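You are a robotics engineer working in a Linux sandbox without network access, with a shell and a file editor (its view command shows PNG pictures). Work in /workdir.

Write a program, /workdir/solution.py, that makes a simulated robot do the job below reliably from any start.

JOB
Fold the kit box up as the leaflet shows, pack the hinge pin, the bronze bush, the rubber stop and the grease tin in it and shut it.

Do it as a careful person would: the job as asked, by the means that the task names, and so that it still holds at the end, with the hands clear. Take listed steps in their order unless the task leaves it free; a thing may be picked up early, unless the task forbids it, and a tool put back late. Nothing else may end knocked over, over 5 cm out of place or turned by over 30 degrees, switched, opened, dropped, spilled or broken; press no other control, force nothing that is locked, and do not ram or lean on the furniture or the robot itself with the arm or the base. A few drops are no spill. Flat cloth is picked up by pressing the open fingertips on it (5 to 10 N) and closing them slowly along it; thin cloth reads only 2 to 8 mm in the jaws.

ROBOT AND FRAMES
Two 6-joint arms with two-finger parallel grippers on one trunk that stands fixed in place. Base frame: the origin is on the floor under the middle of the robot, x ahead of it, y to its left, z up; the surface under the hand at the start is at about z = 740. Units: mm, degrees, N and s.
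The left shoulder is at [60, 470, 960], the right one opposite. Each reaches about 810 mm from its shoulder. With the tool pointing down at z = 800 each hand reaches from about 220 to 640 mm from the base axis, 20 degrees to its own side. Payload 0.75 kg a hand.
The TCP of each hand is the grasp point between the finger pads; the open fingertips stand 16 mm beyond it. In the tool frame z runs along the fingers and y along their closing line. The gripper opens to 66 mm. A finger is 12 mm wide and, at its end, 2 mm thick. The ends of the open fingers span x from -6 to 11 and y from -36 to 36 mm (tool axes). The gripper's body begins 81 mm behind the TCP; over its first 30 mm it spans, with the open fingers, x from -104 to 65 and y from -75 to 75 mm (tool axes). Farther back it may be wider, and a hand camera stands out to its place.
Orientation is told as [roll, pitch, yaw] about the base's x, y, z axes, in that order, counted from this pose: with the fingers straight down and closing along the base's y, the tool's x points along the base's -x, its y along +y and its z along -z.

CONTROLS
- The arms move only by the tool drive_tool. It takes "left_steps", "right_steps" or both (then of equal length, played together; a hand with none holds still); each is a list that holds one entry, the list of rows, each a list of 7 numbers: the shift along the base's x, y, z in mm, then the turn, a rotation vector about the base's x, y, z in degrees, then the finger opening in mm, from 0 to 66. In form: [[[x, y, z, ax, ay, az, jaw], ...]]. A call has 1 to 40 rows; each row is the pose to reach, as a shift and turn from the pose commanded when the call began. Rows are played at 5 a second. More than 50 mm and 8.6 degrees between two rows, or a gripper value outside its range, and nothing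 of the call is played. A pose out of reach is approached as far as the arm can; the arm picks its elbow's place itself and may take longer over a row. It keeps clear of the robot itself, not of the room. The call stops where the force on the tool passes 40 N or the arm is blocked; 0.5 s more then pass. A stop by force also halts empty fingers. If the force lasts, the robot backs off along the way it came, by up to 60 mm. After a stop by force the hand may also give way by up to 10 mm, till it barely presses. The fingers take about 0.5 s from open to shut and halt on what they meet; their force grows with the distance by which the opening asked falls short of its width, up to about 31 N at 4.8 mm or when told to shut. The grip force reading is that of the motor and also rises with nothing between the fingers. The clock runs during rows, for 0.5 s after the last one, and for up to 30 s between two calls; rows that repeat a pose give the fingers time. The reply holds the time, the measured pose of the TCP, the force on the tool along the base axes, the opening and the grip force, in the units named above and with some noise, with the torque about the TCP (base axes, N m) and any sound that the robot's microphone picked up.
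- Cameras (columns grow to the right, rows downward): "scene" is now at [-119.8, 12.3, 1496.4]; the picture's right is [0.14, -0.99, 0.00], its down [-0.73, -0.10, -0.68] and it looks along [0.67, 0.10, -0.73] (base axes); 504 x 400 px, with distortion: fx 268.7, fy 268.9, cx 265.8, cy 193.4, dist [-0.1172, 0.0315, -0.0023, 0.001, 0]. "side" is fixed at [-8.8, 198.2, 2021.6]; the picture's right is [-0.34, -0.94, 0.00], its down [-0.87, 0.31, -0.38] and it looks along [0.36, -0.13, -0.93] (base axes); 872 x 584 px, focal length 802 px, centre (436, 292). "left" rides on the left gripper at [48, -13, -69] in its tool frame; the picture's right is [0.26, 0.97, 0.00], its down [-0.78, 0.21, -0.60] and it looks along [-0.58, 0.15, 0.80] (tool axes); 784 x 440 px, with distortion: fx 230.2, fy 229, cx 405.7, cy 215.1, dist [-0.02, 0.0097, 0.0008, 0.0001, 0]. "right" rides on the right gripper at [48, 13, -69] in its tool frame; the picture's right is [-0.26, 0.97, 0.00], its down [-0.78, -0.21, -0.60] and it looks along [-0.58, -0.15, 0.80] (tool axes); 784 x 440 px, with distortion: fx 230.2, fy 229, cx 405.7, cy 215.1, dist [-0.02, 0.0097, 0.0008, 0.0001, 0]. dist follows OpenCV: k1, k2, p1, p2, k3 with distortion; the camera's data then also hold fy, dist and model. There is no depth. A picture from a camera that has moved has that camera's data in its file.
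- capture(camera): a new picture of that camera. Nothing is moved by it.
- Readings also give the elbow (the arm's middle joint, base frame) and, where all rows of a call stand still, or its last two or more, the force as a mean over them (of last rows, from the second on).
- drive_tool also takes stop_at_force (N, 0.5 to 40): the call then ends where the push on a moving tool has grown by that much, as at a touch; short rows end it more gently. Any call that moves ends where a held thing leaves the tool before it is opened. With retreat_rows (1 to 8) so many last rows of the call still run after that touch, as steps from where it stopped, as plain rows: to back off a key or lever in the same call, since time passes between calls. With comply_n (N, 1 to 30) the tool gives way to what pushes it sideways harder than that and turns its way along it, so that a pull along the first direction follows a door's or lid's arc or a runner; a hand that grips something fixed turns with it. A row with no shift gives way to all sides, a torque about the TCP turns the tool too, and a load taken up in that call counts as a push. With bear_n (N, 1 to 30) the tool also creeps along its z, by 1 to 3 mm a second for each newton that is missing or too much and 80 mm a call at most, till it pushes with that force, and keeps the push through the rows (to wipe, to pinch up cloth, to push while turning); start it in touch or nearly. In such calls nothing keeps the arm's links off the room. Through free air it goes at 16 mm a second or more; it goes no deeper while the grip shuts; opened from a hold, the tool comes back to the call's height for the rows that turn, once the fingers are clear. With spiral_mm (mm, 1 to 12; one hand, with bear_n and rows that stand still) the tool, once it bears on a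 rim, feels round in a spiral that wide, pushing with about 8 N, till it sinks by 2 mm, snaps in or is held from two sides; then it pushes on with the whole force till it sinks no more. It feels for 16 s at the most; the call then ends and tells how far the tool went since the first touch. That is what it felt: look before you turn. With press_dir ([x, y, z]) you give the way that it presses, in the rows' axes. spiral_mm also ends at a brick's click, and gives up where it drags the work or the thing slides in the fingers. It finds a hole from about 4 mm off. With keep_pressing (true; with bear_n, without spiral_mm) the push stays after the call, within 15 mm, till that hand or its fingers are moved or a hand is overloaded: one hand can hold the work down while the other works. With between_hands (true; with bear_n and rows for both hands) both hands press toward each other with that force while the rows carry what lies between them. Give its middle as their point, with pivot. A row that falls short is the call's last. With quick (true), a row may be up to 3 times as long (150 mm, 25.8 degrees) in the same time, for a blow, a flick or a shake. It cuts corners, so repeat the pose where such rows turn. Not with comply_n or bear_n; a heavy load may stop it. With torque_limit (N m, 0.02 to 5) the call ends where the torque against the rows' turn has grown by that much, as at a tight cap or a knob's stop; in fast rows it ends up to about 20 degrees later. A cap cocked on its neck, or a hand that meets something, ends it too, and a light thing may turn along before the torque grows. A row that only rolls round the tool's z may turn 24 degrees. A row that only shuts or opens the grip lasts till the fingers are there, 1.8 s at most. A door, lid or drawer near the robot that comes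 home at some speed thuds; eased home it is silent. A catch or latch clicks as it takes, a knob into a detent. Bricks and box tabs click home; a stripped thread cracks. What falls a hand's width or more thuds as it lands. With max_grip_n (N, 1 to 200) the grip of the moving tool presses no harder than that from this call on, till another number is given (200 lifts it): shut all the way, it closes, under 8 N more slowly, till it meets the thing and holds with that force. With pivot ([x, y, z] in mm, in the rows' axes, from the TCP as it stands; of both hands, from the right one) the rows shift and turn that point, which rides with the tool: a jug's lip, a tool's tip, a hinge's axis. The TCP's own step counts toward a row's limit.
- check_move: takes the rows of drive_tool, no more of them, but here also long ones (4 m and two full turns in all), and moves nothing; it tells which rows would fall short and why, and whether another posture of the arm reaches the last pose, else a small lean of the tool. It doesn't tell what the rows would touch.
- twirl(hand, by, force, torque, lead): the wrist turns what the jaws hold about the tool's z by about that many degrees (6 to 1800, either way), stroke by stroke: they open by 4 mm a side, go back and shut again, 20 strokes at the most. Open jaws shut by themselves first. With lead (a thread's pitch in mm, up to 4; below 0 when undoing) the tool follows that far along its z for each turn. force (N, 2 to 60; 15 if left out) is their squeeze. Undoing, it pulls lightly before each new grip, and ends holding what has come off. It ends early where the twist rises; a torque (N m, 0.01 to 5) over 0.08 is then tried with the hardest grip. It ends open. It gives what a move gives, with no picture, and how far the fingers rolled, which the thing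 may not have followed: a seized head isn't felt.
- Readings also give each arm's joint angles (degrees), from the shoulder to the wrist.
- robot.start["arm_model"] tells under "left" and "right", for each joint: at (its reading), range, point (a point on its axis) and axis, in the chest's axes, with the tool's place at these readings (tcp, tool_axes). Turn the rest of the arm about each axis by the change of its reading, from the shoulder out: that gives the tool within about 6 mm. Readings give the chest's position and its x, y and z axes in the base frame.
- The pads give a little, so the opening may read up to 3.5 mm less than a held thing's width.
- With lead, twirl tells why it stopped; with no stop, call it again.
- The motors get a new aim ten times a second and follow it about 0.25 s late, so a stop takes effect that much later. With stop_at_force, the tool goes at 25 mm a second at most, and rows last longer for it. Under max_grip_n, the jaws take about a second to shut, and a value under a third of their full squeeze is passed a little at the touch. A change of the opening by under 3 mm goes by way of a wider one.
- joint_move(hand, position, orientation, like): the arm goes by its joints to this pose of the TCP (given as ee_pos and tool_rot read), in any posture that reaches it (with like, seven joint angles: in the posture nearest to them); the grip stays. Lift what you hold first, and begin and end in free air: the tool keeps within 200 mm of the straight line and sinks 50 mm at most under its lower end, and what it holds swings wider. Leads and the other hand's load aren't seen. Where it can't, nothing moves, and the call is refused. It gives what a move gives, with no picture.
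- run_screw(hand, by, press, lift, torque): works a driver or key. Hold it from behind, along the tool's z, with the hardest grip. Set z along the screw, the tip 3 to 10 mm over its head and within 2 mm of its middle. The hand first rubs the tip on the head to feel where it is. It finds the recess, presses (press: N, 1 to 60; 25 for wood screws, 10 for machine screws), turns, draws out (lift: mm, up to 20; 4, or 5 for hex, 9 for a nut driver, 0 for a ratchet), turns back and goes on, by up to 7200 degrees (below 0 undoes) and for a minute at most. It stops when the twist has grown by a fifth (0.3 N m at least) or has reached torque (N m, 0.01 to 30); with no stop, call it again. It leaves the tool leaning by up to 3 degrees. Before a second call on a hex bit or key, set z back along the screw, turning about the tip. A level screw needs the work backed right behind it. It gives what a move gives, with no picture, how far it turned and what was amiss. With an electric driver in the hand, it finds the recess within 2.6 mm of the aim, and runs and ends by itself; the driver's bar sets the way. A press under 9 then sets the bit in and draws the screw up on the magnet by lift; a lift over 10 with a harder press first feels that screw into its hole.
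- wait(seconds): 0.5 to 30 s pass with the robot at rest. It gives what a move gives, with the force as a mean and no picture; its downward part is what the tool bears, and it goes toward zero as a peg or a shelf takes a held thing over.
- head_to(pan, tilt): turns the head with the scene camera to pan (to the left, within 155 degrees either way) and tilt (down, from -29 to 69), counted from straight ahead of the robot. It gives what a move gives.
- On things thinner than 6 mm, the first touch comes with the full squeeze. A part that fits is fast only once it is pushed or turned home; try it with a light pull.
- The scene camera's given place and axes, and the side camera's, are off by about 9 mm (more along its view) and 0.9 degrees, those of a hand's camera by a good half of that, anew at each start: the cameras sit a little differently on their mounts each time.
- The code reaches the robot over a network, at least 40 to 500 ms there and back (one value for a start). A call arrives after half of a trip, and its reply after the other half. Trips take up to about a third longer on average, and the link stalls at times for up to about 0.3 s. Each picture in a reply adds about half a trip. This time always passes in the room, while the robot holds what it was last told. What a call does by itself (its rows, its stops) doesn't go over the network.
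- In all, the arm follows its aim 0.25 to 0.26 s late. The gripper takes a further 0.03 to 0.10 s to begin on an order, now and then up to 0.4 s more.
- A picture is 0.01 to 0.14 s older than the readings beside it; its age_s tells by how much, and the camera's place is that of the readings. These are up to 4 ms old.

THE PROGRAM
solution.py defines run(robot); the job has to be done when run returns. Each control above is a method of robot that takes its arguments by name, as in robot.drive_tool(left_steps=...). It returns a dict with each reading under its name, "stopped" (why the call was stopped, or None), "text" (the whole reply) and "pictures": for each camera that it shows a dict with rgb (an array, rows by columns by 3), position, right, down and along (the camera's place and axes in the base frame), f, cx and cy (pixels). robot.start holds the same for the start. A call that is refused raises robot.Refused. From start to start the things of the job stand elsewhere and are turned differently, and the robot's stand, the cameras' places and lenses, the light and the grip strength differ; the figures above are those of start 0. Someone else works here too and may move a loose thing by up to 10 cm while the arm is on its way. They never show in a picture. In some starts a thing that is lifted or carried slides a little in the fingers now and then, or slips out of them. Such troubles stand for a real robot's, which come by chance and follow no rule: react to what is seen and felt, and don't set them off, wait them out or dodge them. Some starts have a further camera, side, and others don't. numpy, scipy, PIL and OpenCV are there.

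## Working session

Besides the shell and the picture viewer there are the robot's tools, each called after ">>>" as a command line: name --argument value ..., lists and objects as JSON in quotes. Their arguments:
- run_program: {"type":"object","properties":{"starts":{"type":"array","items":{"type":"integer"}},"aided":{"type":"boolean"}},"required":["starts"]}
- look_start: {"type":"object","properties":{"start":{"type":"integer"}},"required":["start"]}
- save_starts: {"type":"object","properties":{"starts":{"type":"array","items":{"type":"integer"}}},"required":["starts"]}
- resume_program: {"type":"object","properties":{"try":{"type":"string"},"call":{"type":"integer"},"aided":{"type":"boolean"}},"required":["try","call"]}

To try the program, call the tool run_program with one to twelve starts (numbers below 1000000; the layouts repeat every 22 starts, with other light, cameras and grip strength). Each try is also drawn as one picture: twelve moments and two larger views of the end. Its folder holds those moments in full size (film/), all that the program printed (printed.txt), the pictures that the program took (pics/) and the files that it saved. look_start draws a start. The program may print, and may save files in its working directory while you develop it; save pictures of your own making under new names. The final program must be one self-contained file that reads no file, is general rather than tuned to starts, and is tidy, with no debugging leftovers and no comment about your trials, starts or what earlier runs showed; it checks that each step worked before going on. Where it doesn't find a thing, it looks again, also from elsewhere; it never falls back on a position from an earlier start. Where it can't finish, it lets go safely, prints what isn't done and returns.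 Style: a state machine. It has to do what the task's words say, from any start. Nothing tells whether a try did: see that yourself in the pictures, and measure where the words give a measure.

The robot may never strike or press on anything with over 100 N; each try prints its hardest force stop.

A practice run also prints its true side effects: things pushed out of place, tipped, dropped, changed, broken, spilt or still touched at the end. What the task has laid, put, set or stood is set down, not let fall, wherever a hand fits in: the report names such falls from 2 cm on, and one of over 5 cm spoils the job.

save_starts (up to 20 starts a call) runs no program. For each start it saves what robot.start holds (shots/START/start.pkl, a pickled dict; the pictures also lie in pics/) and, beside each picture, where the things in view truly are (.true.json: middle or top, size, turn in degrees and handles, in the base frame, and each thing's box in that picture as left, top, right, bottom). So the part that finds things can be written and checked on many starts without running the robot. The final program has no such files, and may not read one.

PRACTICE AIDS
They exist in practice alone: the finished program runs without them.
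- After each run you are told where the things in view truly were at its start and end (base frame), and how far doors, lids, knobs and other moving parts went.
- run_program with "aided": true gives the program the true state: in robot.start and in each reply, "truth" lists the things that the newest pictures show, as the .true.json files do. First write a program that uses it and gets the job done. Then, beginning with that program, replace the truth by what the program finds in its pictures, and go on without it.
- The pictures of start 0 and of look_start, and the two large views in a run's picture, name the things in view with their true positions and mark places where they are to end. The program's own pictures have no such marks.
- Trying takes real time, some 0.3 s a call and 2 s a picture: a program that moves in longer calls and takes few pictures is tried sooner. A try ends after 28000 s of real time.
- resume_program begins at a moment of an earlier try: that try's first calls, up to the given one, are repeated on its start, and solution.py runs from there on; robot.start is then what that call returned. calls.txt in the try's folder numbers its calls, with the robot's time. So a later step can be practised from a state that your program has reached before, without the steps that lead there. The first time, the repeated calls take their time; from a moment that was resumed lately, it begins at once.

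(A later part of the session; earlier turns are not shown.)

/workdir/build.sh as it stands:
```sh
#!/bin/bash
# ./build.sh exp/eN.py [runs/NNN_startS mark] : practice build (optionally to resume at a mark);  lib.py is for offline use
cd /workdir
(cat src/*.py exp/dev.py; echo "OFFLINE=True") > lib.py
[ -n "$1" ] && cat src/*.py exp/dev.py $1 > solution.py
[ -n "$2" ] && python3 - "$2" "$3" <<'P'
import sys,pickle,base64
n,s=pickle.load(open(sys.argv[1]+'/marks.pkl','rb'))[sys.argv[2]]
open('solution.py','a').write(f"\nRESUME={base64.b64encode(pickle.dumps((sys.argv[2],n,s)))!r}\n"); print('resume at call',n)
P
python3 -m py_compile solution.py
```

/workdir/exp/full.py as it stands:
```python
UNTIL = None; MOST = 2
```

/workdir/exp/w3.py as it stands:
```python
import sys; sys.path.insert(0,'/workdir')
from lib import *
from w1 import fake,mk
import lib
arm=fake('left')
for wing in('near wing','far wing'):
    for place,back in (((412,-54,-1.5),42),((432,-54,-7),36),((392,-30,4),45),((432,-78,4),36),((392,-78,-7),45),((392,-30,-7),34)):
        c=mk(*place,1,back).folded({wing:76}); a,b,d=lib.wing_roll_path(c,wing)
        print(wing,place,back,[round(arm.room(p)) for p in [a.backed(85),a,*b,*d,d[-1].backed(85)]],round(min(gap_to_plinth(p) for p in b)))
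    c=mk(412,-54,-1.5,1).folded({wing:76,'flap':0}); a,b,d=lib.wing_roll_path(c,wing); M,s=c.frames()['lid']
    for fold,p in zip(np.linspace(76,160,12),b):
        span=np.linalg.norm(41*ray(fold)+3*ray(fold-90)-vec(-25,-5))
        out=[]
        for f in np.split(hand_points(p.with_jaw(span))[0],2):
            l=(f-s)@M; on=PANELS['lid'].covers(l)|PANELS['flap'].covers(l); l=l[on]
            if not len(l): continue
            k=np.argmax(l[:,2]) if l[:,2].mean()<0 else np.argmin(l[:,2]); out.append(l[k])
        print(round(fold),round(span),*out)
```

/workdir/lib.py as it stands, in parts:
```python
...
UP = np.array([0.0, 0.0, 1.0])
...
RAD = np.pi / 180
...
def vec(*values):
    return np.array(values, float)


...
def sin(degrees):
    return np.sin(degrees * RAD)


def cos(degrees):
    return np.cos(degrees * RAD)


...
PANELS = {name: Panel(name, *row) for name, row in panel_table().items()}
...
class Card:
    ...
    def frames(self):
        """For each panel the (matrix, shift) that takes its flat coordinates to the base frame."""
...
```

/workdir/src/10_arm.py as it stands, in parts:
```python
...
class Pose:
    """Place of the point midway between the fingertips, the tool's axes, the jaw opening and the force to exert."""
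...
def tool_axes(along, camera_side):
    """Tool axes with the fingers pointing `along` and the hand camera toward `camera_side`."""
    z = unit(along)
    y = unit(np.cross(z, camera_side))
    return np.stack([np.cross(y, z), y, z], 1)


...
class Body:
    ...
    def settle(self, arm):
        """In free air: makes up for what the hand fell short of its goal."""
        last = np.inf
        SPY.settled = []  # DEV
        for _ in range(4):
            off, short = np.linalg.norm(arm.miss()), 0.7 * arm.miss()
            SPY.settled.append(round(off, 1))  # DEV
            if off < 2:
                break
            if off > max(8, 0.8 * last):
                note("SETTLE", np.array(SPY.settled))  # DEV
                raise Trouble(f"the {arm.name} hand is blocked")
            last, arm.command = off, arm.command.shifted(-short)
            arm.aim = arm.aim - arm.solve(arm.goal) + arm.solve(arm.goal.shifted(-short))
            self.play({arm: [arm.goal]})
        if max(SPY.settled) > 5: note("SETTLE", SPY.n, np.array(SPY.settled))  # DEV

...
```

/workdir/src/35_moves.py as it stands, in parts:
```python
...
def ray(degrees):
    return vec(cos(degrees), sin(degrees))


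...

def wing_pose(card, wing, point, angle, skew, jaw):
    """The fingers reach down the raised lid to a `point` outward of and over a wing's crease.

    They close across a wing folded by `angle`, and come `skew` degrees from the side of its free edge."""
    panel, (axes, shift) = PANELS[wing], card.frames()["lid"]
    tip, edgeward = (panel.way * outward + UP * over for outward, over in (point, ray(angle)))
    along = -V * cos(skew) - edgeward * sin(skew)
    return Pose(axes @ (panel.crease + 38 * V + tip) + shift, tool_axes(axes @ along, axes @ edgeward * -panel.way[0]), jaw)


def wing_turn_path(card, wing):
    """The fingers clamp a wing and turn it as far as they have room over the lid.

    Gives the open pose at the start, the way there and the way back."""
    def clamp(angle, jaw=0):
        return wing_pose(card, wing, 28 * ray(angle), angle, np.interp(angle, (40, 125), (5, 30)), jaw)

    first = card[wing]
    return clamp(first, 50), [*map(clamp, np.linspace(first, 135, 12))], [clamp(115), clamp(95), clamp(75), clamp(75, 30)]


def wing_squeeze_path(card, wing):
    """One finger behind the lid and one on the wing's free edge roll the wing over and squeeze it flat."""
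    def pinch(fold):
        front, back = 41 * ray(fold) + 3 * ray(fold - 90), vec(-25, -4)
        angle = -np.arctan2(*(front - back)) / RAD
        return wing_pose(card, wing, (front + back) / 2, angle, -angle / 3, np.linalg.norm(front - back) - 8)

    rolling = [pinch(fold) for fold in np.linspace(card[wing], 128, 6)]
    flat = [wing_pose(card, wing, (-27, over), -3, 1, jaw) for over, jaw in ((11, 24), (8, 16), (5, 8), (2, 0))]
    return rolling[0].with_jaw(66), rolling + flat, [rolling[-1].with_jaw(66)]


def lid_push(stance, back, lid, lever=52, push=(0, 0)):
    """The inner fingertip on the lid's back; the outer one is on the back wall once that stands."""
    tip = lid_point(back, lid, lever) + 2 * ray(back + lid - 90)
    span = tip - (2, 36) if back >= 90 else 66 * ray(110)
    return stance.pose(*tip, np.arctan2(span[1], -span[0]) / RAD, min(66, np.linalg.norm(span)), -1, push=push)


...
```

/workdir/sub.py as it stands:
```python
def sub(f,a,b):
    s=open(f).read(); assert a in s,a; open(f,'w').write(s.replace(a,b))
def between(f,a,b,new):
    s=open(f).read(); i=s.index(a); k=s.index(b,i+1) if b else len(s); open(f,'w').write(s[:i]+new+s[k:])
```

```bash
cd /workdir && for d in runs/063_*; do echo $d; grep -E "^(open|shut j|wing j|== .*wi|TROUBLE)" $d/notes.txt | cut -c1-200; done | head -150
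```

```text
runs/063_start23
== bowire0@52 412,55,2 
== bowire1@185 412,56,2 
open room 18 q [ 38.  10. 136.  95.  31. -45.] plinth 42 table 121 [-0.6 -0.3  1.2] est 0 42 1 #516 box 412,46,179 back=43
shut j2 [-1.4 -2.1 -0. ] #517 box 412,46,179 
wing j2 [ 2.4 -2.7 -1.4] #519 box 412,45,179 back=45 flap=-5 lid=1 nw=134
== newitu0@507 411,46,-0 flap=1 nw=79
open room 28 q [  33.   14.  136.  114.   41. -106.] plinth 69 table 110 [-0.9  0.1 -0.7] est 77 42 -0 #538 box 412,45,179 flap=-3 nw=79
shut j49 [ 1.3 -0.2  2.6] #540 box 412,45,179 back=42 flap=3 nw=86
wing j0 [2.5 0.1 3. ] #542 box 420,53,-170 back=38 nw=80
== newiin0@529 419,54,11 flap=4
== bowire2@552 411,54,2 
open room 28 q [  34.   15.  133.  108.   39. -100.] plinth 76 table 114 [-0.2 -1.  -1.3] est 78 41 2 #575 box 412,53,-179 back=42
shut j56 [-1.7 -1.7 -2.5] #576 box 412,53,-179 nw=82
wing j6 [ 2.3 -1.2 -3.1] #578 box 412,53,-179 nw=172
== newiin1@566 411,54,2 back=38 nw=94
open room 15 q [ 18.  48.  71.  58.  65. -14.] plinth 167 table 100 [ 1.5  0.7 -0.8] est 0 38 0 #595 box 412,53,-179 back=39 inner=99
shut j2 [0.3 0.4 0.2] #596 box 412,53,-179 
wing j2 [-1.4  0.6 -1.6] #598 box 412,53,-179 fw=134
== fawitu0@588 411,54,2 fw=79
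open room 25 q [18. 45. 79. 67. 70. 17.] plinth 237 table 92 [-0.3 -0.3 -0.2] est 80 40 -1 #615 box 412,53,-179 fw=78
shut j54 [-0.1 -1.1 -0.3] #616 box 412,53,-179 fw=81
wing j6 [-4.1  2.2 -1.6] #618 box 411,53,-179 fw=172
== fawiin0@608 410,54,1 fw=95
TROUBLE the fingers missed the bronze bush
runs/063_start26
== bowire0@89 417,40,4 
== bowire1@165 412,58,3 
open room 21 q [ 34.  10. 134.  88.  34. -42.] plinth 59 table 122 [0.5 0.6 1.5] est 0 43 1 #550 box 416,42,-178 back=43
shut j2 [-1.2  0.3  1.2] #551 box 415,42,-178 
wing j2 [ 3.4 -0.5  0.5] #553 box 415,42,-178 flap=-5 lid=1 nw=135
== newitu0@543 421,37,1 flap=-4 nw=79
open room 31 q [  30.   15.  133.  107.   42. -102.] plinth 83 table 111 [-0.7 -0.3 -0.2] est 77 42 -0 #571 box 415,42,-178 flap=-3 nw=78
shut j49 [-0.9 -0.8 -0.5] #572 box 415,42,-178 nw=90
wing j6 [ 3.1 -0.5 -1.3] #574 box 415,42,-178 lid=-3 nw=172
== newiin0@563 421,37,1 back=40 nw=97
open room 16 q [ 16.  48.  70.  57.  67. -14.] plinth 176 table 101 [-0.4 -0.1 -0.1] est 0 40 -1 #591 box 415,42,-178 back=40
shut j2 [-0.8 -0.3 -0.3] #592 box 415,42,-178 
wing j2 [0.5 1.  0.2] #594 box 415,42,-178 back=38 fw=134 lid=2
== fawitu0@584 420,37,1 fw=77
open room 23 q [15. 47. 77. 67. 72. 17.] plinth 246 table 88 [0.7 0.4 0.5] est 78 39 -1 #613 box 414,43,-178 back=40 fw=77
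shut j54 [0.9 0.  1. ] #614 box 414,43,-178 fw=79
wing j6 [-6.5  4.2 -2.4] #616 box 413,44,-179 fw=172
== fawiin0@604 419,39,1 back=36 flap=1 fw=96
runs/063_start27
== bowire0@52 424,59,-3 
TROUBLE a pose was out of reach
== bowire1@448 413,55,2 
open room 19 q [ 38.  10. 134.  90.  31. -41.] plinth 48 table 123 [ 0.2 -0.6  1.6] est 0 43 1 #497 box 416,52,-179 back=43
shut j2 [ 0.3 -0.9  2.1] #498 box 416,53,-179 
wing j2 [ 1.  -1.9  0. ] #500 box 414,52,-179 flap=2 nw=134
== newitu0@489 409,53,1 nw=79
open room 28 q [  34.   14.  134.  110.   39. -100.] plinth 73 table 115 [-0.1  0.1 -1.7] est 79 42 0 #523 box 414,53,-179 nw=80
shut j54 [-0.8  0.6 -1.3] #524 box 414,53,-179 nw=83
wing j6 [1.5 2.5 0.5] #526 box 414,53,-179 lid=-0 nw=172
== newiin0@510 409,53,2 back=38 nw=95
open room 14 q [ 18.  47.  73.  59.  65. -16.] plinth 163 table 98 [-1.2 -0.4  0.4] est 0 39 -1 #546 box 414,53,-179 back=39
shut j2 [-1.9 -0.5  0.5] #547 box 414,54,-179 
wing j2 [0.5 0.5 1.3] #549 box 413,53,-179 fw=135
== fawitu0@536 409,54,1 fw=80
open room 26 q [18. 44. 80. 66. 69. 15.] plinth 234 table 94 [-0.1 -0.6 -0.3] est 83 39 -1 #566 box 413,54,-179 fw=80
shut j53 [ 0.5 -1.  -0.4] #567 box 413,54,-179 fw=83
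wing j6 [-3.6  1.9  0.9] #569 box 413,54,-179 fw=172
== fawiin0@559 408,54,1 back=34 fw=95
runs/063_start29
== bowire0@68 412,-54,-2 
open room 26 q [ 30.  12. 132.  82.  39. -43.] plinth 72 table 120 [-0.2 -0.3  1.6] est 0 42 2 #463 box 410,-43,-6 back=43
shut j2 [0.  0.5 1.8] #464 box 410,-43,-6 
wing j2 [2.5 1.9 0.2] #466 box 410,-44,-6 flap=-3 lid=2 nw=135
== newitu0@454 413,-37,-5 flap=-4 nw=81
open room 35 q [ 27.  17. 131.  98.  45. -97.] plinth 95 table 111 [ 0.1 -0.   1.8] est 79 41 0 #485 box 409,-45,-6 nw=80
shut j55 [-0.9  0.4  1.4] #486 box 409,-45,-6 flap=3 nw=84
wing j7 [ 1.1 -0.7 -0.6] #488 box 408,-46,-6 lid=-1 nw=172
== newiin0@476 412,-38,-5 back=37 flap=0 nw=97
open room 18 q [ 16.  52.  63.  57.  72. -15.] plinth 181 table 94 [ 1.5  0.3 -1.2] est 0 38 -0 #505 box 408,-46,-6 back=38
shut j2 [ 1.2  0.5 -0.8] #506 box 408,-46,-6 
wing j2 [-0.9 -0.2 -0.9] #508 box 407,-46,-6 fw=134 flap=1 lid=1
== fawitu0@498 411,-38,-5 fw=78
open room 20 q [16. 50. 71. 64. 76. 18.] plinth 255 table 88 [ 0.   0.2 -0.7] est 79 39 -1 #527 box 407,-46,-6 fw=78
shut j54 [ 0.7  0.4 -0.5] #528 box 407,-46,-6 back=39 fw=81
wing j6 [-4.1 -1.4 -1.8] #530 box 407,-46,-6 fw=172 lid=-1
== fawiin0@518 411,-38,-5 back=34 fw=94
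runs/063_start32
== bowire0@68 414,-54,-3 
== bowire1@439 414,-52,-2 
open room 20 q [ 36.  12. 134.  93.  34. -45.] plinth 53 table 117 [-0.4 -0.3  1.8] est 0 42 0 #464 box 415,-57,-1 back=42 inner=98
shut j2 [-0.1  0.2  1.5] #465 box 415,-57,-1 back=40
wing j2 [ 2.3  2.1 -0.6] #467 box 414,-57,-1 back=42 flap=-5 nw=134
== newitu0@457 412,-53,-2 flap=-4 nw=80
open room 29 q [  33.   15.  132.  108.   40. -100.] plinth 79 table 113 [ 0.2 -0.1  1.1] est 79 41 0 #485 box 414,-57,-1 nw=80
shut j54 [-2.6  0.8 -0.4] #486 box 414,-57,-2 flap=3 lid=-2 nw=86
wing j7 [-0.4  0.2 -1. ] #488 box 414,-57,-2 nw=172
== newiin0@477 412,-54,-2 back=39 flap=1 nw=95
open room 15 q [ 18.  48.  70.  58.  66. -14.] plinth 169 table 100 [0.4 0.4 1. ] est 0 38 1 #505 box 413,-58,-2 back=39
shut j2 [-0.1  0.4  1.1] #506 box 413,-58,-2 
wing j2 [ 0.8  1.3 -1.7] #508 box 413,-58,-2 back=36 fw=134 lid=4
== fawitu0@498 411,-55,-2 fw=79
open room 23 q [18. 47. 77. 67. 71. 18.] plinth 240 table 91 [-0.7  1.8 -0.3] est 79 39 -1 #527 box 412,-59,-2 back=40 fw=79
shut j52 [-0.1  1.5  0.1] #528 box 412,-59,-2 fw=81
wing j6 [-5.9 -2.9 -2. ] #530 box 411,-60,-2 fw=172 lid=-1
== fawiin0@518 409,-56,-2 fw=95
runs/063_start34
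== bowire0@52 412,-54,-9 
== bowire1@72 414,-53,-6 
== bowire2@124 412,-54,-7 
TROUBLE the left hand is blocked
== bowire3@340 414,-54,-6 
open room 23 q [ 32.  11. 134.  86.  36. -43.] plinth 63 table 120 [-0.8  0.2  1.3] est 0 43 0 #548 box 414,-39,-3 back=43
shut j2 [-0.6  1.2 -0.1] #549 box 414,-39,-3 
wing j2 [ 2.5  1.1 -0.4] #551 box 414,-40,-3 flap=-4 lid=1 nw=135
== newitu0@536 413,-41,-4 lid=-3 flap=-4 nw=79
open room 32 q [ 29.  16. 132. 103.  43. -98.] plinth 87 table 113 [ 0.9 -0.3  1.6] est 80 42 -0 #571 box 413,-40,-3 nw=79
shut j53 [-1.  -0.2  1.6] #572 box 414,-40,-3 flap=2 nw=83
wing j5 [7.3 2.6 1.8] #574 box 414,-40,-3 lid=-1 nw=172
== newiin0@561 414,-41,-4 back=39 flap=-0 nw=95
open room 17 q [ 16.  50.  66.  57.  69. -15.] plinth 177 table 97 [0.9 0.1 0.1] est 0 39 -1 #592 box 414,-40,-3 back=39
shut j2 [ 0.7  0.4 -0. ] #593 box 414,-40,-3 
wing j2 [ 0.  -1.3 -0.7] #595 box 414,-39,-2 fw=134 lid=1
== fawitu0@584 414,-41,-3 fw=79
open room 22 q [17. 48. 74. 65. 74. 19.] plinth 249 table 92 [-0.7  0.2  0.9] est 78 40 -1 #615 box 413,-40,-3 back=40 fw=78
shut j54 [ 0.5 -0.1  1.7] #616 box 413,-40,-3 fw=81
wing j6 [-6.4 -4.  -2.3] #618 box 413,-40,-2 fw=172 lid=-1
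== fawiin0@605 413,-41,-3 fw=95
TROUBLE the fingers missed the bronze bush
TROUBLE the fingers missed the bronze bush
runs/063_start35
== bowire0@74 420,-58,0 
open room 26 q [ 31.  13. 130.  82.  38. -41.] plinth 74 table 121 [-0.7  0.1  0.7] est 0 42 1 #512 box 415,-47,-6 back=43
shut j2 [-0.6  1.   0.4] #513 box 415,-47,-6 
wing j2 [ 0.9  1.2 -0.8] #515 box 415,-47,-7 flap=-4 nw=135
== newitu0@502 413,-48,-6 nw=81
open room 34 q [ 28.  18. 128.  98.  44. -95.] plinth 98 table 114 [-0.   0.1  0.7] est 80 43 -1 #532 box 415,-47,-6 nw=80
shut j53 [-2.   0.2  0.8] #533 box 415,-47,-7 flap=1 nw=84
wing j6 [ 0.   0.7 -0.8] #535 box 415,-47,-7 lid=-2 nw=172
== newiin0@525 414,-49,-6 back=39 nw=96
open room 16 q [ 18.  54.  59.  55.  72. -11.] plinth 184 table 100 [ 0.5  1.4 -0.7] est 0 39 -1 #553 box 415,-47,-7 back=39
shut j2 [-0.4  1.8 -0.7] #554 box 415,-47,-7 
wing j2 [-0.4  0.6 -1.1] #556 box 414,-47,-6 fw=134 lid=1
== fawitu0@545 412,-49,-6 flap=-0 fw=78
open room 20 q [18. 50. 68. 63. 76. 23.] plinth 257 table 95 [-0.5 -0.7  0.3] est 77 41 -1 #575 box 414,-48,-6 back=41 fw=78
shut j54 [ 0.2 -0.7  0.5] #576 box 414,-48,-6 fw=81
wing j5 [-5.8 -1.  -3.6] #578 box 413,-48,-6 fw=172 lid=-2
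== fawiin0@566 412,-50,-5 fw=97
runs/063_start53
== bowire0@52 399,-45,-6 
== bowire1@107 412,-52,-4 
== bowire2@458 411,-51,-1 
open room 18 q [ 38.   9. 136.  94.  31. -44.] plinth 41 table 121 [ 1.3 -0.2  1.6] est 0 43 1 #506 box 404,-48,0 back=43
shut j2 [ 2.4 -0.5  2.9] #507 box 404,-48,0 
wing j2 [ 1.1  1.2 -0.1] #509 box 404,-48,1 back=41 flap=1 nw=135
```

```bash
cd /workdir && sed -n 1,110p src/20_card.py && cat exp/dev.py | head -150
```

```text
# ---------------------------------------------------------------- the card

HALF = 1.5


def mirrored(half):
    return half + [(-u, v) for u, v in half[::-1]]


def panel_table():
    """Name: (parent, a point of the crease, way from the crease into the panel, outline).

    Flat-card coordinates: u away from the robot, v toward the lid, from the floor's middle."""
    table = {
        "floor": (None, (0, 0), (0, 1), mirrored([(91.5, -76.5), (91.5, 76.5)])),
        "front": ("floor", (0, -76.5), (0, -1), mirrored([(93, -125.5), (93, -76.5)])),
        "rim": ("front", (0, -125.5), (0, -1), mirrored([(89, -132.5), (89, -125.5)])),
        "inner": ("rim", (0, -132.5), (0, -1), mirrored([(86.5, -178), (89, -132.5)])),
        "back": ("floor", (0, 76.5), (0, 1), mirrored([(91.5, 76.5), (91.5, 125.5)])),
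        "lid": ("back", (0, 125.5), (0, 1), mirrored([(88, 125.5), (88, 268.5)])),
        "flap": ("lid", (0, 268.5), (0, 1), mirrored([(83, 268.5), (71, 308.5)])),
    }
    for name, s in (("near", -1), ("far", 1)):
        for part, parent, crease, way, outline in (
                ("side", "floor", (91.5, 0), (1, 0), [(91.5, -73), (141, -73), (141, 73), (91.5, 73)]),
                ("front ear", name + " side", (117, -73), (0, -1),
                 [(95, -133), (129.5, -133), (139.5, -114), (139.5, -73), (95, -73)]),
                ("back ear", name + " side", (117, 73), (0, 1),
                 [(95, 73), (139.5, 73), (139.5, 110), (129.5, 129), (95, 129)]),
                ("wing", "lid", (87, 197), (1, 0),
                 [(87, 131.3), (100, 135.3), (110, 144.5), (119, 158.5), (128.3, 176), (128.3, 246.3), (87, 261.3)])):
            table[f"{name} {part}"] = (parent, (s * crease[0], crease[1]), (s * way[0], way[1]),
                                       [(s * u, v) for u, v in outline][::s])
    return table


class Panel:
    """One stiff piece of the card, with points along its cut edges."""

    def __init__(self, name, parent, crease, way, outline):
        self.name, self.parent = name, parent
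        self.crease, self.way = vec(*crease, 0), vec(*way, 0)
        self.axis = np.cross(self.way, UP)
        self.corners = np.array([(u, v, 0.0) for u, v in outline])
        self.sides = np.roll(self.corners, -1, 0) - self.corners
        self.normals = np.cross(unit(self.sides), UP)
        self.depth, self.width = np.ptp(self.corners @ self.way), np.ptp(self.corners @ self.axis)
        grid = block(*zip(self.corners.min(0), self.corners.max(0)), spacing=12)[::2]
        self.grid = np.vstack([self.corners, grid[self.covers(grid, 0.1)]])

    def covers(self, points, margin=0.0):
        return (points @ self.normals.T - (self.corners * self.normals).sum(1)).max(-1) < margin

    def border(self, spacing):
        points, normals = [], []
        for corner, side, normal in zip(self.corners, self.sides, self.normals):
            length = np.linalg.norm(side)
            for along in np.arange(3, length - 2, spacing):
                points.append(corner + side * along / length)
                normals.append(normal)
        points, normals = np.array(points), np.array(normals)
        if self.name == "inner":
            points[(normals[:, 1] < -0.9) & (np.abs(np.abs(points[:, 0]) - 50.5) < 17), 1] -= 3
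        return points, normals


PANELS = {name: Panel(name, *row) for name, row in panel_table().items()}
CREASES = [name for name in PANELS if name != "floor"]


def card_edges(spacing=4):
    """Points on all panel borders: their panel, place, outward normal and whether they lie on a crease."""
    owner, points, normals, creased = [], [], [], []
    for index, panel in enumerate(PANELS.values()):
        at, out = panel.border(spacing)
        shared = np.zeros(len(at), bool)
        for child in PANELS.values():
            if child.parent == panel.name:
                shared |= child.covers(at + 0.5 * out)
        at, out = at[~shared], out[~shared]
        owner += [index] * len(at)
        points.append(at)
        normals.append(out)
        creased.append((out @ panel.way < -0.99) & (panel.parent is not None))
    return np.array(owner), np.vstack(points), np.vstack(normals), np.concatenate(creased)


EDGE_OWNER, EDGE_POINTS, EDGE_NORMALS, EDGE_CREASED = card_edges()


class Card:
    """Where the card lies and how far each crease is folded.

    `hand` is -1 with the lid to the right; `fixed` names the creases that the tabs hold."""

    def __init__(self, x, y, yaw, hand):
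        self.state = np.r_[x, y, yaw, np.zeros(len(CREASES))]
        self.hand, self.fixed = hand, ()

    def __getitem__(self, crease):
        return self.state[3 + CREASES.index(crease)]

    def __setitem__(self, crease, angle):
        self.state[3 + CREASES.index(crease)] = angle

    def slope(self, panel):
        """The sum of the folds from the floor to a panel."""
        return 0 if panel == "floor" else self[panel] + self.slope(PANELS[panel].parent)


import pickle, time, traceback
np.set_printoptions(suppress=True, linewidth=220, precision=1)
_NOTES = []
def note(*a):
    _NOTES.append(" ".join(f"{x:.1f}" if isinstance(x, float) else str(x) for x in a))
    if globals().get("OFFLINE"): print(_NOTES[-1])
class Spy:
    def __init__(s, robot):
        s._r = robot; s.start = robot.start; s.Refused = robot.Refused; s.log = []; s.true = {}; s.n = 0; s.calls = []; s.abort = True; s.marks = {}; s.t = 0; s._eat(robot.start)
        global SPY; SPY = s
        if globals().get("RESUME"):
            dummy = dict(position=np.zeros(3), right=vec(1, 0, 0), down=vec(0, 1, 0), along=UP)
            s.start = dict(s.start if "left_ee_pos" in s.start else robot.wait(seconds=0.5), pictures=dict(left=dummy, right=dummy))
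    def _eat(s, r):
        s.fresh = {t["name"]: t for t in r.get("truth") or []}; s.true.update(s.fresh)
    def __getattr__(s, k):
        def f(**kw):
            r = getattr(s._r, k)(**kw); s.n += 1; s._eat(r); s.last = r; s.t = r.get('t', s.t)
            if k != "check_move":
                for l in r["text"].split("\n"):
                    if not l.startswith(("t:", "left_", "right_", "chest", "head", "taken", "stops so far", "left joints allow", "right joints allow")): note("  . " * ("left the tool" in l) + f"!{s.n}:", l.replace("; the commanded pose is now the measured one", "")[:160])
            return r
        return f
    def angles(s, hand=1):
        out = {}
        for n, t in s.fresh.items():
            if "now" in t:
                n = n[8:].replace("left", "near" if hand > 0 else "far").replace("right", "far" if hand > 0 else "near").replace("lid wing", "wing").replace("lid flap", "flap").replace("wall top", "rim").replace(" wall", "")
                out[n] = t["now"]
        return out
    def tell(s, hand=1):
        b = s.fresh.get("kit box", {})
        return f"#{s.n} box {b.get('centre')} {b.get('yaw')} tilt {b.get('tilt')} " + " ".join(f"{k}={v:.0f}" for k, v in sorted(s.angles(hand).items()) if abs(v) > 1.5)
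    def shot(s, j, camera, picture):
        c = j.card
        if not s.log or s.log[-1]["n"] != s.n - 1: s.looks = s.__dict__.get("looks", -1) + 1; s.batch = {}
        s.batch.update(s.fresh)
        s.log.append(dict(camera=camera, data={k: v for k, v in picture.items() if k != "rgb"}, n=s.n, true=dict(s.fresh), angles=s.angles(c.hand if c else 1), state=None if c is None else c.state.copy(), hand=c and c.hand, tag=s.__dict__.get("tag"), look=s.__dict__.get("looks", 0), frame_error=j.__dict__.get("frame_error"), scene_error=j.scene_error,
                          arms={a.name: (a.joints, a.opening, a.errors, a.mount_error, a.mount) for a in j.body.arms}))
    def save(s):
        pickle.dump(s.log, open("log.pkl", "wb")); pickle.dump(s.calls, open("calls.pkl", "wb")); open("notes.txt", "w").write("\n".join(_NOTES) + "\n")
def vet(arm, poses, other=None):
    return f"room {min(arm.room(p) for p in poses):.0f} q {arm.solve(poses[0]).round()} plinth {min(gap_to_plinth(p) for p in poses):.0f} table {min(hand_points(p)[1][:,2].min()-TABLE for p in poses):.0f}" + (f" hand {min(gap_between(p, other) for p in poses):.0f}" if other else "")
def mark(job, name):
    """Saves the job's state so that a later try can resume here."""
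    def plain(o):
        if isinstance(o, Arm): return ("Arm", o.name)
        if isinstance(o, list): return ("list", [plain(v) for v in o])
        if isinstance(o, Part): return ("Part", (o.name, o.middle, o.heading, o.packed))
        if isinstance(o, (Pose, Card)): return (type(o).__name__, dict(o.__dict__))
        if isinstance(o, dict): return ("dict", {k: plain(v) for k, v in o.items()})
        return ("", o)
    state = dict(job={k: plain(v) for k, v in job.__dict__.items() if k not in ("robot", "body")},
                 **{a.name: {k: plain(v) for k, v in a.__dict__.items()} for a in job.body.arms})
    SPY.marks[name] = (SPY.n, pickle.dumps(state)); SPY.tag = name
    pickle.dump(SPY.marks, open("marks.pkl", "wb"))
def restore(job, blob=None):
    blob = blob or globals().get("RESUME")
    if not blob: return None
    import base64
    name, SPY.n, state = pickle.loads(base64.b64decode(blob)); state = pickle.loads(state)
    def rich(o):
        kind, v = o
        if kind == "Arm": return getattr(job.body, v)
        if kind == "Part":
            p = next(p for p in job.parts if p.name == v[0]); p.middle, p.heading, p.packed = (*v[1:], False)[:3]; return p
        if kind == "list": return [rich(x) for x in v]
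        if kind == "dict": return {k: rich(x) for k, x in v.items()}
        if kind:
            x = globals()[kind].__new__(globals()[kind]); x.__dict__.update(v); return x
        return v
    for o, key in ((job, "job"), (job.body.left, "left"), (job.body.right, "right")):
        o.__dict__.update({k: rich(v) for k, v in state[key].items()})
    return name
def _say(j, tag, arm, stance):
    note(f"{tag} {stance.place(arm.pose, -1).round()} j{arm.opening:.0f} m{(arm.miss() @ j.card.axes).round()}", SPY.tell(j.card.hand, True))
Job.say = _say
def _brief(j, arm, st):
    o, i = st.place(arm.pose, 1), st.place(arm.pose, -1)
    return f"|{o[0] - st.panel.depth:+.0f} {i[0]:.0f} dh{o[1] - i[1]:.1f} F{arm.force[2]:.0f} "
Job.brief = _brief
def _trace(s, arm):
    st = s.__dict__.get("stance")
    if st and st.panel.name in s.traced: note(f"  . {st.place(arm.pose, 1).round()} j{arm.opening:.0f} m{(arm.miss() @ st.card.axes).round()} p{(arm.goal.push @ st.card.axes).round()}", s.tell(st.card.hand, True))
Spy.traced = ()
Spy.trace = _trace
def _tell(s, hand=1, changes=False):
    b = s.fresh.get("kit box"); a = s.angles(hand); old = s.__dict__.setdefault("told", {})
    show = {k: v for k, v in a.items() if abs(v - (old.get(k, 0) if changes else 0)) > 1.5}; old.update(show if changes else a)
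    short = lambda k: "".join(w[0] for w in k.split()) if " " in k else k
    return f"#{s.n} " + (f"box {b['centre'][0]:.0f},{b['centre'][1]:.0f},{b['yaw']:.0f} " + (f"TILT {b['tilt']} " if b['tilt'] else "") if b else "") + " ".join(f"{short(k)}={v:.0f}" for k, v in sorted(show.items()))
Spy.tell = _tell
CENTRES = {"floor": (0, 0), "front": (0, -101), "rim": (0, -129), "inner": (0, -156.5), "back": (0, 101), "lid": (0, 197), "flap": (0, 288.5)}
for _n, _s in (("near", -1), ("far", 1)): CENTRES.update({_n + " side": (116.2 * _s, 0), _n + " front ear": (116.3 * _s, -103), _n + " back ear": (116.3 * _s, 101), _n + " wing": (105 * _s, 201)})
def true_card(fresh, guess):
    from scipy.optimize import least_squares
    c = guess.folded(); seen = {}
    for n, t in fresh.items():
        if "now" in t or n == "kit box":
            n = n[8:].replace("left", "near" if c.hand > 0 else "far").replace("right", "far" if c.hand > 0 else "near").replace("lid wing", "wing").replace("lid flap", "flap").replace("wall top", "rim").replace(" wall", "") or "floor"
            if "ear" not in n and "wing" not in n: seen[n] = t["centre"]
            if n != "floor": c[n] = t["now"]
    def res(x):
        c.state[:3] = x; f = c.frames()
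        return np.concatenate([(f[n][0] @ vec(*CENTRES[n], 0) + f[n][1] - p)[:2] for n, p in seen.items()] + [(x - guess.state[:3]) * 1e-3])
    res(least_squares(res, guess.state[:3]).x); return c
def to_own(j, x, y, yaw):
    dx, dy, dyaw = j.frame_error
    return np.r_[(turn(UP * dyaw) @ vec(x, y, 0))[:2] + (dx, dy), yaw + dyaw]
def true_parts(j, parts):
    for p in parts:
        t = SPY.true.get(p.name)
        if t:
            x, y, p.heading = to_own(j, *t["centre"][:2], t["yaw"]); p.middle = vec(x, y, t["centre"][2])
def frame_error(j):
    c = true_card(SPY.true, j.card); dyaw = j.card.state[2] - c.state[2]
    j.frame_error = (*(j.card.state[:2] - (turn(UP * dyaw) @ vec(*c.state[:2], 0))[:2]), dyaw)
def _compare(s, j, sightings):
    s.fresh = s.batch; c = true_card(s.batch, j.card); d = j.card.state[:3] - to_own(j, *c.state[:3])
    bad = " ".join(f"{n}:{j.card[n]:.0f}/{c[n]:.0f}" for n in CREASES if abs(j.card[n] - c[n]) > 6)
    if bad or np.abs(d).max() > 2.5 or not any(x.sure for x in sightings): note("SEE", s.looks, d, [(round(x.evidence), int(x.sure)) for x in sightings], bad)
def _compare_part(s, j, p, score):
    t = s.true.get(p.name)
    if t and (p.middle is None or np.linalg.norm(p.middle[:2] - to_own(j, *t["centre"][:2], 0)[:2]) > 13): note("PART", s.looks, p.name, f"{score:.2f}", p.middle, t["centre"])
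Spy.compare = _compare; Spy.compare_part = _compare_part
def short(goal): return "".join(w[:2] for w in goal.split()[:3])
def own(j):
    old = SPY.__dict__.setdefault("owned", {}); show = {k: j.card[k] for k in CREASES if abs(j.card[k] - old.get(k, 0)) > 2.5}; old.update(show)
    return ",".join(f"{x:.0f}" for x in j.card.state[:3]) + " " + " ".join(f"{''.join(w[0] for w in k.split()) if ' ' in k else k}={v:.0f}" for k, v in show.items())
class Practice(Machine):
    def act(m):
        k = short(m.state.goal); i = sum(x[:-1] == k for x in SPY.marks)
        m.job.left_states = len(m.states); mark(m.job, k + str(min(i, 9))); m.at = SPY.n
        if k == UNTIL or (m.state.tries in (3, 4) and m.state.needs and m.tries[m.state.goal] > MOST): note("STOP at", SPY.tag); return None
        return super().act()
    def look(m):
        r = super().look(); note(f"== {SPY.tag}@{m.at}", own(m.job)); SPY.save(); return r
    def give_up(m): note("GAVE UP", m.state.goal)
def run(robot):
    m = Practice(Spy(robot)); j = m.job; t0 = time.time()
    try:
        if restore(j): m.states = m.states[-j.left_states:]; j.body.wait(0.5); j.leaflet = find_leaflet(j.view())
        m.run(); j.left_states = 1; mark(j, "end0"); j.body.wait(10); j.picture("scene")
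        note("END", "DONE" * (not m.states), f"t={SPY.t:.0f} real={time.time() - t0:.0f}", SPY.tell(j.card.hand))
    except Exception: note(traceback.format_exc(limit=-3)[-400:])
    finally: SPY.save()
def wrap(degrees, period=360): return (degrees + period / 2) % period - period / 2
```

```bash
cd /workdir && diff bak/src_062/35_moves.py src/35_moves.py; diff bak/src_062/40_job.py src/40_job.py; diff bak/src_062/50_states.py src/50_states.py; for d in runs/063_start53 runs/062_*; do echo $d; grep -E "^(shut j[3-6]|shut j[0-9] .*w=|wing j[3-9]|== .*wiin|TROUBLE)" $d/notes.txt | cut -c1-200; done | head -90
```

```text
126,129c126,129
< def wing_roll_path(card, wing):
<     """One finger behind the lid and one on the wing's free edge roll the wing far over."""
<     def pinch(fold, jaw=0):
<         front, back = 41 * ray(fold) + 3 * ray(fold - 90), vec(-25, -5)
---
> def wing_squeeze_path(card, wing):
>     """One finger behind the lid and one on the wing's free edge roll the wing over and squeeze it flat."""
>     def pinch(fold):
>         front, back = 41 * ray(fold) + 3 * ray(fold - 90), vec(-25, -4)
131c131
<         return wing_pose(card, wing, (front + back) / 2, angle, -angle / 3, jaw)
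---
>         return wing_pose(card, wing, (front + back) / 2, angle, -angle / 3, np.linalg.norm(front - back) - 8)
133,134c133,135
<     first, last = card[wing], 160
<     return pinch(first, 66), [*map(pinch, np.linspace(first, last, 12))], [pinch(last, 66)]
---
>     rolling = [pinch(fold) for fold in np.linspace(card[wing], 128, 6)]
>     flat = [wing_pose(card, wing, (-27, over), -3, 1, jaw) for over, jaw in ((11, 24), (8, 16), (5, 8), (2, 0))]
>     return rolling[0].with_jaw(66), rolling + flat, [rolling[-1].with_jaw(66)]
37,38c37,38
<         return State(f"{wing} in", lambda: job.card[wing] > 89, partial(job.fold_wing, wing, wing_roll_path, 20), 4,
<                      (found, placed, back_up, turned), [{wing: 97}])
---
>         return State(f"{wing} in", lambda: job.card[wing] > 89, partial(job.fold_wing, wing, wing_squeeze_path, 1), 4,
>                      (found, placed, back_up, turned), [{wing: 95}])
runs/063_start53
shut j50 [-1.1 -1.3  1.4] #529 box 404,-48,1 nw=86
wing j8 [-0.7 -0.4  1.8] #531 box 408,-60,-2 back=38 nw=166
== newiin0@519 413,-59,-4 back=38 nw=94
shut j49 [-1.3  0.4 -0.3] #574 box 408,-61,-3 fw=82 inner=99
== fawiin0@562 408,-60,7 back=42
shut j52 [-0.5  0.4  0.2] #609 box 407,-54,-1 fw=83
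wing j4 [-5.5 -3.6  1.4] #612 box 404,-56,5 fw=146
== fawiin1@600 405,-56,7 fw=83
runs/062_start22
shut j53 [-1.3  0.9  0.5] #525 box 403,-54,-1 flap=2 nw=85
== newiin0@516 413,-55,-2 lid=-3 nw=102
shut j54 [ 1.2  1.2 -0.1] #566 box 404,-58,-2 fw=81
== fawiin0@558 409,-55,-0 fw=101
TROUBLE the fingers missed the grease tin
runs/062_start24
shut j54 [-1.5  1.8  1.8] #513 box 418,47,180 back=41 nw=83
== newiin0@505 422,39,-0 back=41 lid=-3 flap=-2 nw=102
shut j52 [-0.3  0.8  0.4] #555 box 420,50,180 fw=83
== fawiin0@545 420,38,-1 back=38 fw=103
runs/062_start25
shut j55 [-3.   0.4  0.2] #527 box 419,-27,-4 flap=-0 lid=-0 nw=84
== newiin0@513 424,-36,-5 nw=102
shut j52 [-1.2  0.3  0.3] #570 box 421,-31,-4 fw=82
== fawiin0@559 421,-35,-4 fw=104
TROUBLE the fingers missed the grease tin
runs/062_start26
== newiin0@546 429,39,6 back=40 nw=103
shut j52 [-0.2  0.5 -0.4] #598 box 422,44,-173 fw=81
wing j9 [-10.6  10.4   1.7] #601 box 425,47,-177 TILT 3 fw=172
== fawiin0@588 425,47,-6 back=37 fw=105
TROUBLE the fingers missed the bronze bush
runs/062_start28
shut j53 [-1.5 -0.6  0.9] #529 box 406,58,-178 nw=84
== newiin0@517 414,57,2 flap=-4 nw=103
shut j54 [-0.1  0.4  0.3] #569 box 407,60,-179 fw=82
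== fawiin0@561 411,55,1 flap=-1 fw=101
runs/062_start31
shut j52 [ 1.6 -1.3  3.2] #515 box 406,-52,-1 flap=-0 nw=83
== newiin0@500 416,-54,-2 nw=101
shut j54 [-0.2  0.  -0.7] #556 box 410,-55,-1 fw=81
== fawiin0@547 413,-52,-1 flap=5 fw=104
TROUBLE stopped in row 13 (right hand): the held thing left the tool; the commanded pose is now th
runs/062_start33
TROUBLE stopped in row 2 (right hand): the force on the tool passed its limit at 40 N (the reading
shut j53 [-1.2  1.  -0.6] #525 box 411,-55,-1 flap=3 nw=84
== newiin0@514 411,-58,-2 flap=-6 nw=103
shut j54 [ 0.3 -1.4  1.6] #566 box 412,-58,-1 fw=80
== fawiin0@557 410,-56,-1 back=40 flap=-1 fw=104
TROUBLE the fingers missed the hinge pin
runs/062_start53
shut j52 [ 1.  -0.   2.9] #517 box 413,-34,-1 back=42 nw=84
== newiin0@505 421,-53,-14 back=37 flap=1 nw=101
shut j9 [-1.8 -0.9  1.5] #574 box 408,-52,-1 back=46 fw=144
wing j6 [-11.4 -13.    2.5] #576 box 403,-49,3 back=44 fw=172 flap=-5
== fawiin0@565 406,-47,3 flap=2 fw=102
```

```bash
cd /workdir && cp -r src bak/src_063 && python3 - <<'P'
from sub import *
f='src/35_moves.py'
between(f,'def wing_pose(','def lid_push(','''def wing_pose(card, wing, point, angle, skew, jaw):
    """The fingers reach down the raised lid to a `point` outward of, over and along a wing's crease.

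    They close across a wing folded by `angle`, and come `skew` degrees from the side of its free edge."""
    panel, (axes, shift) = PANELS[wing], card.frames()["lid"]
    tip, edgeward = np.array([point, (*ray(angle), 0)]) @ (panel.way, UP, V)
    along = -V * cos(skew) - edgeward * sin(skew)
    return Pose(axes @ (panel.crease + tip) + shift, tool_axes(axes @ along, axes @ edgeward * -panel.way[0]), jaw)


def wing_turn_path(card, wing):
    """The fingers clamp a wing and turn it as far as they have room over the lid.

    Gives the open pose at the start, the way there and the way back."""
    def clamp(angle, jaw=0):
        return wing_pose(card, wing, (*28 * ray(angle), 38), angle, np.interp(angle, (40, 125), (5, 30)), jaw)

    first = card[wing]
    return clamp(first, 50), [*map(clamp, np.linspace(first, 135, 12))], [clamp(115), clamp(95), clamp(75), clamp(75, 30)]


def wing_squeeze_path(card, wing):
    """One finger behind the lid and one on the wing's free edge roll the wing over and squeeze it flat."""
    def pinch(fold, jaw=0):
        front, back = 41 * ray(fold) + 2 * ray(fold - 90), vec(-25, -4)
        return wing_pose(card, wing, (*(front + back) / 2, 31), -np.arctan2(*(front - back)) / RAD, 13, jaw)

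    first, flat = card[wing], wing_pose(card, wing, (-25, 3, 31), 0, 13, 0)
    return pinch(first, 66), [*map(pinch, np.linspace(first, 128, 7)), flat], [pinch(128, 66)]


''')
sub('src/10_arm.py','''            if off > max(8, 0.8 * last):''','''            if min(off, last) > 8 and off > 0.8 * last:''')
P
cat sub.py; sed -n 100,140p src/35_moves.py; ./build.sh; sed -i 's/wing_roll_path/wing_squeeze_path/; s/np.linspace(76,160,12)/list(np.linspace(76,128,7))+[172]/' exp/w3.py; cd exp && python3 w3.py; grep -n "def hand_points" -A22 ../src/25_room.py
```

```text
def sub(f,a,b):
    s=open(f).read(); assert a in s,a; open(f,'w').write(s.replace(a,b))
def between(f,a,b,new):
    s=open(f).read(); i=s.index(a); k=s.index(b,i+1) if b else len(s); open(f,'w').write(s[:i]+new+s[k:])
def flap_path(stance):
    """They fold the flap in, with the lid half raised."""
    return [flap_grip(stance, back, 0, flap) for back, flap in ((45, 60), (42, 85), (40, 108))]


def wing_pose(card, wing, point, angle, skew, jaw):
    """The fingers reach down the raised lid to a `point` outward of, over and along a wing's crease.

    They close across a wing folded by `angle`, and come `skew` degrees from the side of its free edge."""
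    panel, (axes, shift) = PANELS[wing], card.frames()["lid"]
    tip, edgeward = np.array([point, (*ray(angle), 0)]) @ (panel.way, UP, V)
    along = -V * cos(skew) - edgeward * sin(skew)
    return Pose(axes @ (panel.crease + tip) + shift, tool_axes(axes @ along, axes @ edgeward * -panel.way[0]), jaw)


def wing_turn_path(card, wing):
    """The fingers clamp a wing and turn it as far as they have room over the lid.

    Gives the open pose at the start, the way there and the way back."""
    def clamp(angle, jaw=0):
        return wing_pose(card, wing, (*28 * ray(angle), 38), angle, np.interp(angle, (40, 125), (5, 30)), jaw)

    first = card[wing]
    return clamp(first, 50), [*map(clamp, np.linspace(first, 135, 12))], [clamp(115), clamp(95), clamp(75), clamp(75, 30)]


def wing_squeeze_path(card, wing):
    """One finger behind the lid and one on the wing's free edge roll the wing over and squeeze it flat."""
    def pinch(fold, jaw=0):
        front, back = 41 * ray(fold) + 2 * ray(fold - 90), vec(-25, -4)
        return wing_pose(card, wing, (*(front + back) / 2, 31), -np.arctan2(*(front - back)) / RAD, 13, jaw)

    first, flat = card[wing], wing_pose(card, wing, (-25, 3, 31), 0, 13, 0)
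    return pinch(first, 66), [*map(pinch, np.linspace(first, 128, 7)), flat], [pinch(128, 66)]


def lid_push(stance, back, lid, lever=52, push=(0, 0)):
    """The inner fingertip on the lid's back; the outer one is on the back wall once that stands."""
    tip = lid_point(back, lid, lever) + 2 * ray(back + lid - 90)
    span = tip - (2, 36) if back >= 90 else 66 * ray(110)
    return stance.pose(*tip, np.arctan2(span[1], -span[0]) / RAD, min(66, np.linalg.norm(span)), -1, push=push)
near wing (412, -54, -1.5) 42 [37, 32, 32, 30, 28, 26, 24, 23, 21, 22, 21, 26] 75
near wing (432, -54, -7) 36 [47, 44, 44, 43, 42, 40, 38, 36, 35, 35, 35, 41] 122
near wing (392, -30, 4) 45 [26, 24, 24, 22, 20, 18, 16, 14, 12, 13, 12, 16] 36
near wing (432, -78, 4) 36 [33, 36, 36, 35, 33, 31, 28, 26, 24, 25, 24, 26] 70
near wing (392, -78, -7) 45 [36, 29, 29, 28, 26, 24, 23, 21, 20, 21, 20, 27] 79
near wing (392, -30, -7) 34 [38, 43, 43, 43, 44, 44, 42, 41, 39, 39, 39, 39] 83
76 58 [-49.1 304.7  -0.4]
85 56 [-57.5 229.1  -1.7] [-87.8 258.6  47.5]
93 53 [-57.3 229.1  -2.2] [-87.7 231.9  41.6]
102 50 [-57.1 229.1  -2.8] [-87.1 230.5  38.9]
111 46 [-57.  229.1  -3.4] [-86.3 241.7  37.8]
119 43 [-57.  229.1  -4. ] [-73.8 226.8  36.7]
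128 39 [-57.  229.1  -4.6] [-68.4 226.8  34.2]
172 20 [-62.  228.   -7.2] [-62.  228.   13.2]
far wing (412, -54, -1.5) 42 [29, 24, 24, 25, 25, 25, 26, 26, 26, 26, 26, 27] 260
far wing (432, -54, -7) 36 [13, 11, 11, 11, 11, 12, 12, 13, 14, 13, 14, 16] 305
far wing (392, -30, 4) 45 [38, 35, 35, 36, 36, 36, 36, 37, 37, 37, 37, 37] 215
far wing (432, -78, 4) 36 [30, 24, 24, 24, 25, 25, 25, 26, 26, 26, 26, 32] 254
far wing (392, -78, -7) 45 [23, 20, 20, 20, 20, 21, 21, 21, 22, 22, 22, 20] 261
far wing (392, -30, -7) 34 [21, 19, 19, 19, 20, 20, 21, 22, 22, 22, 22, 25] 265
76 58 [ 57.8 229.2  -1.2]
85 56 [ 57.5 229.2  -1.7]
93 53 [ 57.2 229.2  -2.2] [ 86.9 228.   41.7]
102 50 [ 57.  229.2  -2.8] [ 87.5 230.4  38.7]
111 46 [ 56.9 229.2  -3.3] [ 86.1 237.6  37.5]
119 43 [ 56.9 229.2  -4. ] [ 87.2 248.4  36.4]
128 39 [ 56.9 229.2  -4.6] [ 68.3 226.9  34.2]
172 20 [ 62.  228.   -7.2] [ 62.  228.   13.2]
21:def hand_points(pose):
22-    """Points on the fingers and on the gripper's body, in the base frame."""
23-    finger = FINGER + vec(0, pose.jaw / 2, 0)
24-    return [points @ pose.axes.T + pose.tcp for points in (np.vstack([finger, finger * vec(1, -1, 1)]), HAND_BODY)]
25-
26-
27-def arm_pieces(arm):
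28-    """Point clouds of the two fingers, the gripper's body, the forearm and the upper arm."""
29-    fingers, palm = hand_points(arm.pose)
30-    joints, girth = arm.chain(arm.joints)[0], block(*[(-30, 30)] * 3, spacing=99)
31-    return [*np.split(fingers, 2), palm] + [np.vstack([girth + joints[a], girth + joints[b]]) for a, b in ((2, 4), (1, 2))]
32-
33-
34-def gap_to_plinth(pose):
35-    points = np.vstack(hand_points(pose))
36-    return np.maximum(points[:, 0] - PLINTH_FRONT, points[:, 2] - PLINTH_TOP).min()
37-
38-
39-def gaps_to_card(points, card):
40-    """The least distance of the points from each panel's surface."""
41-    gaps = {}
42-    for name, (matrix, shift) in card.frames().items():
43-        panel, local = PANELS[name], (points - shift) @ matrix
```

```bash
cd /workdir && ./build.sh exp/full.py
```

```text
(no output)
```

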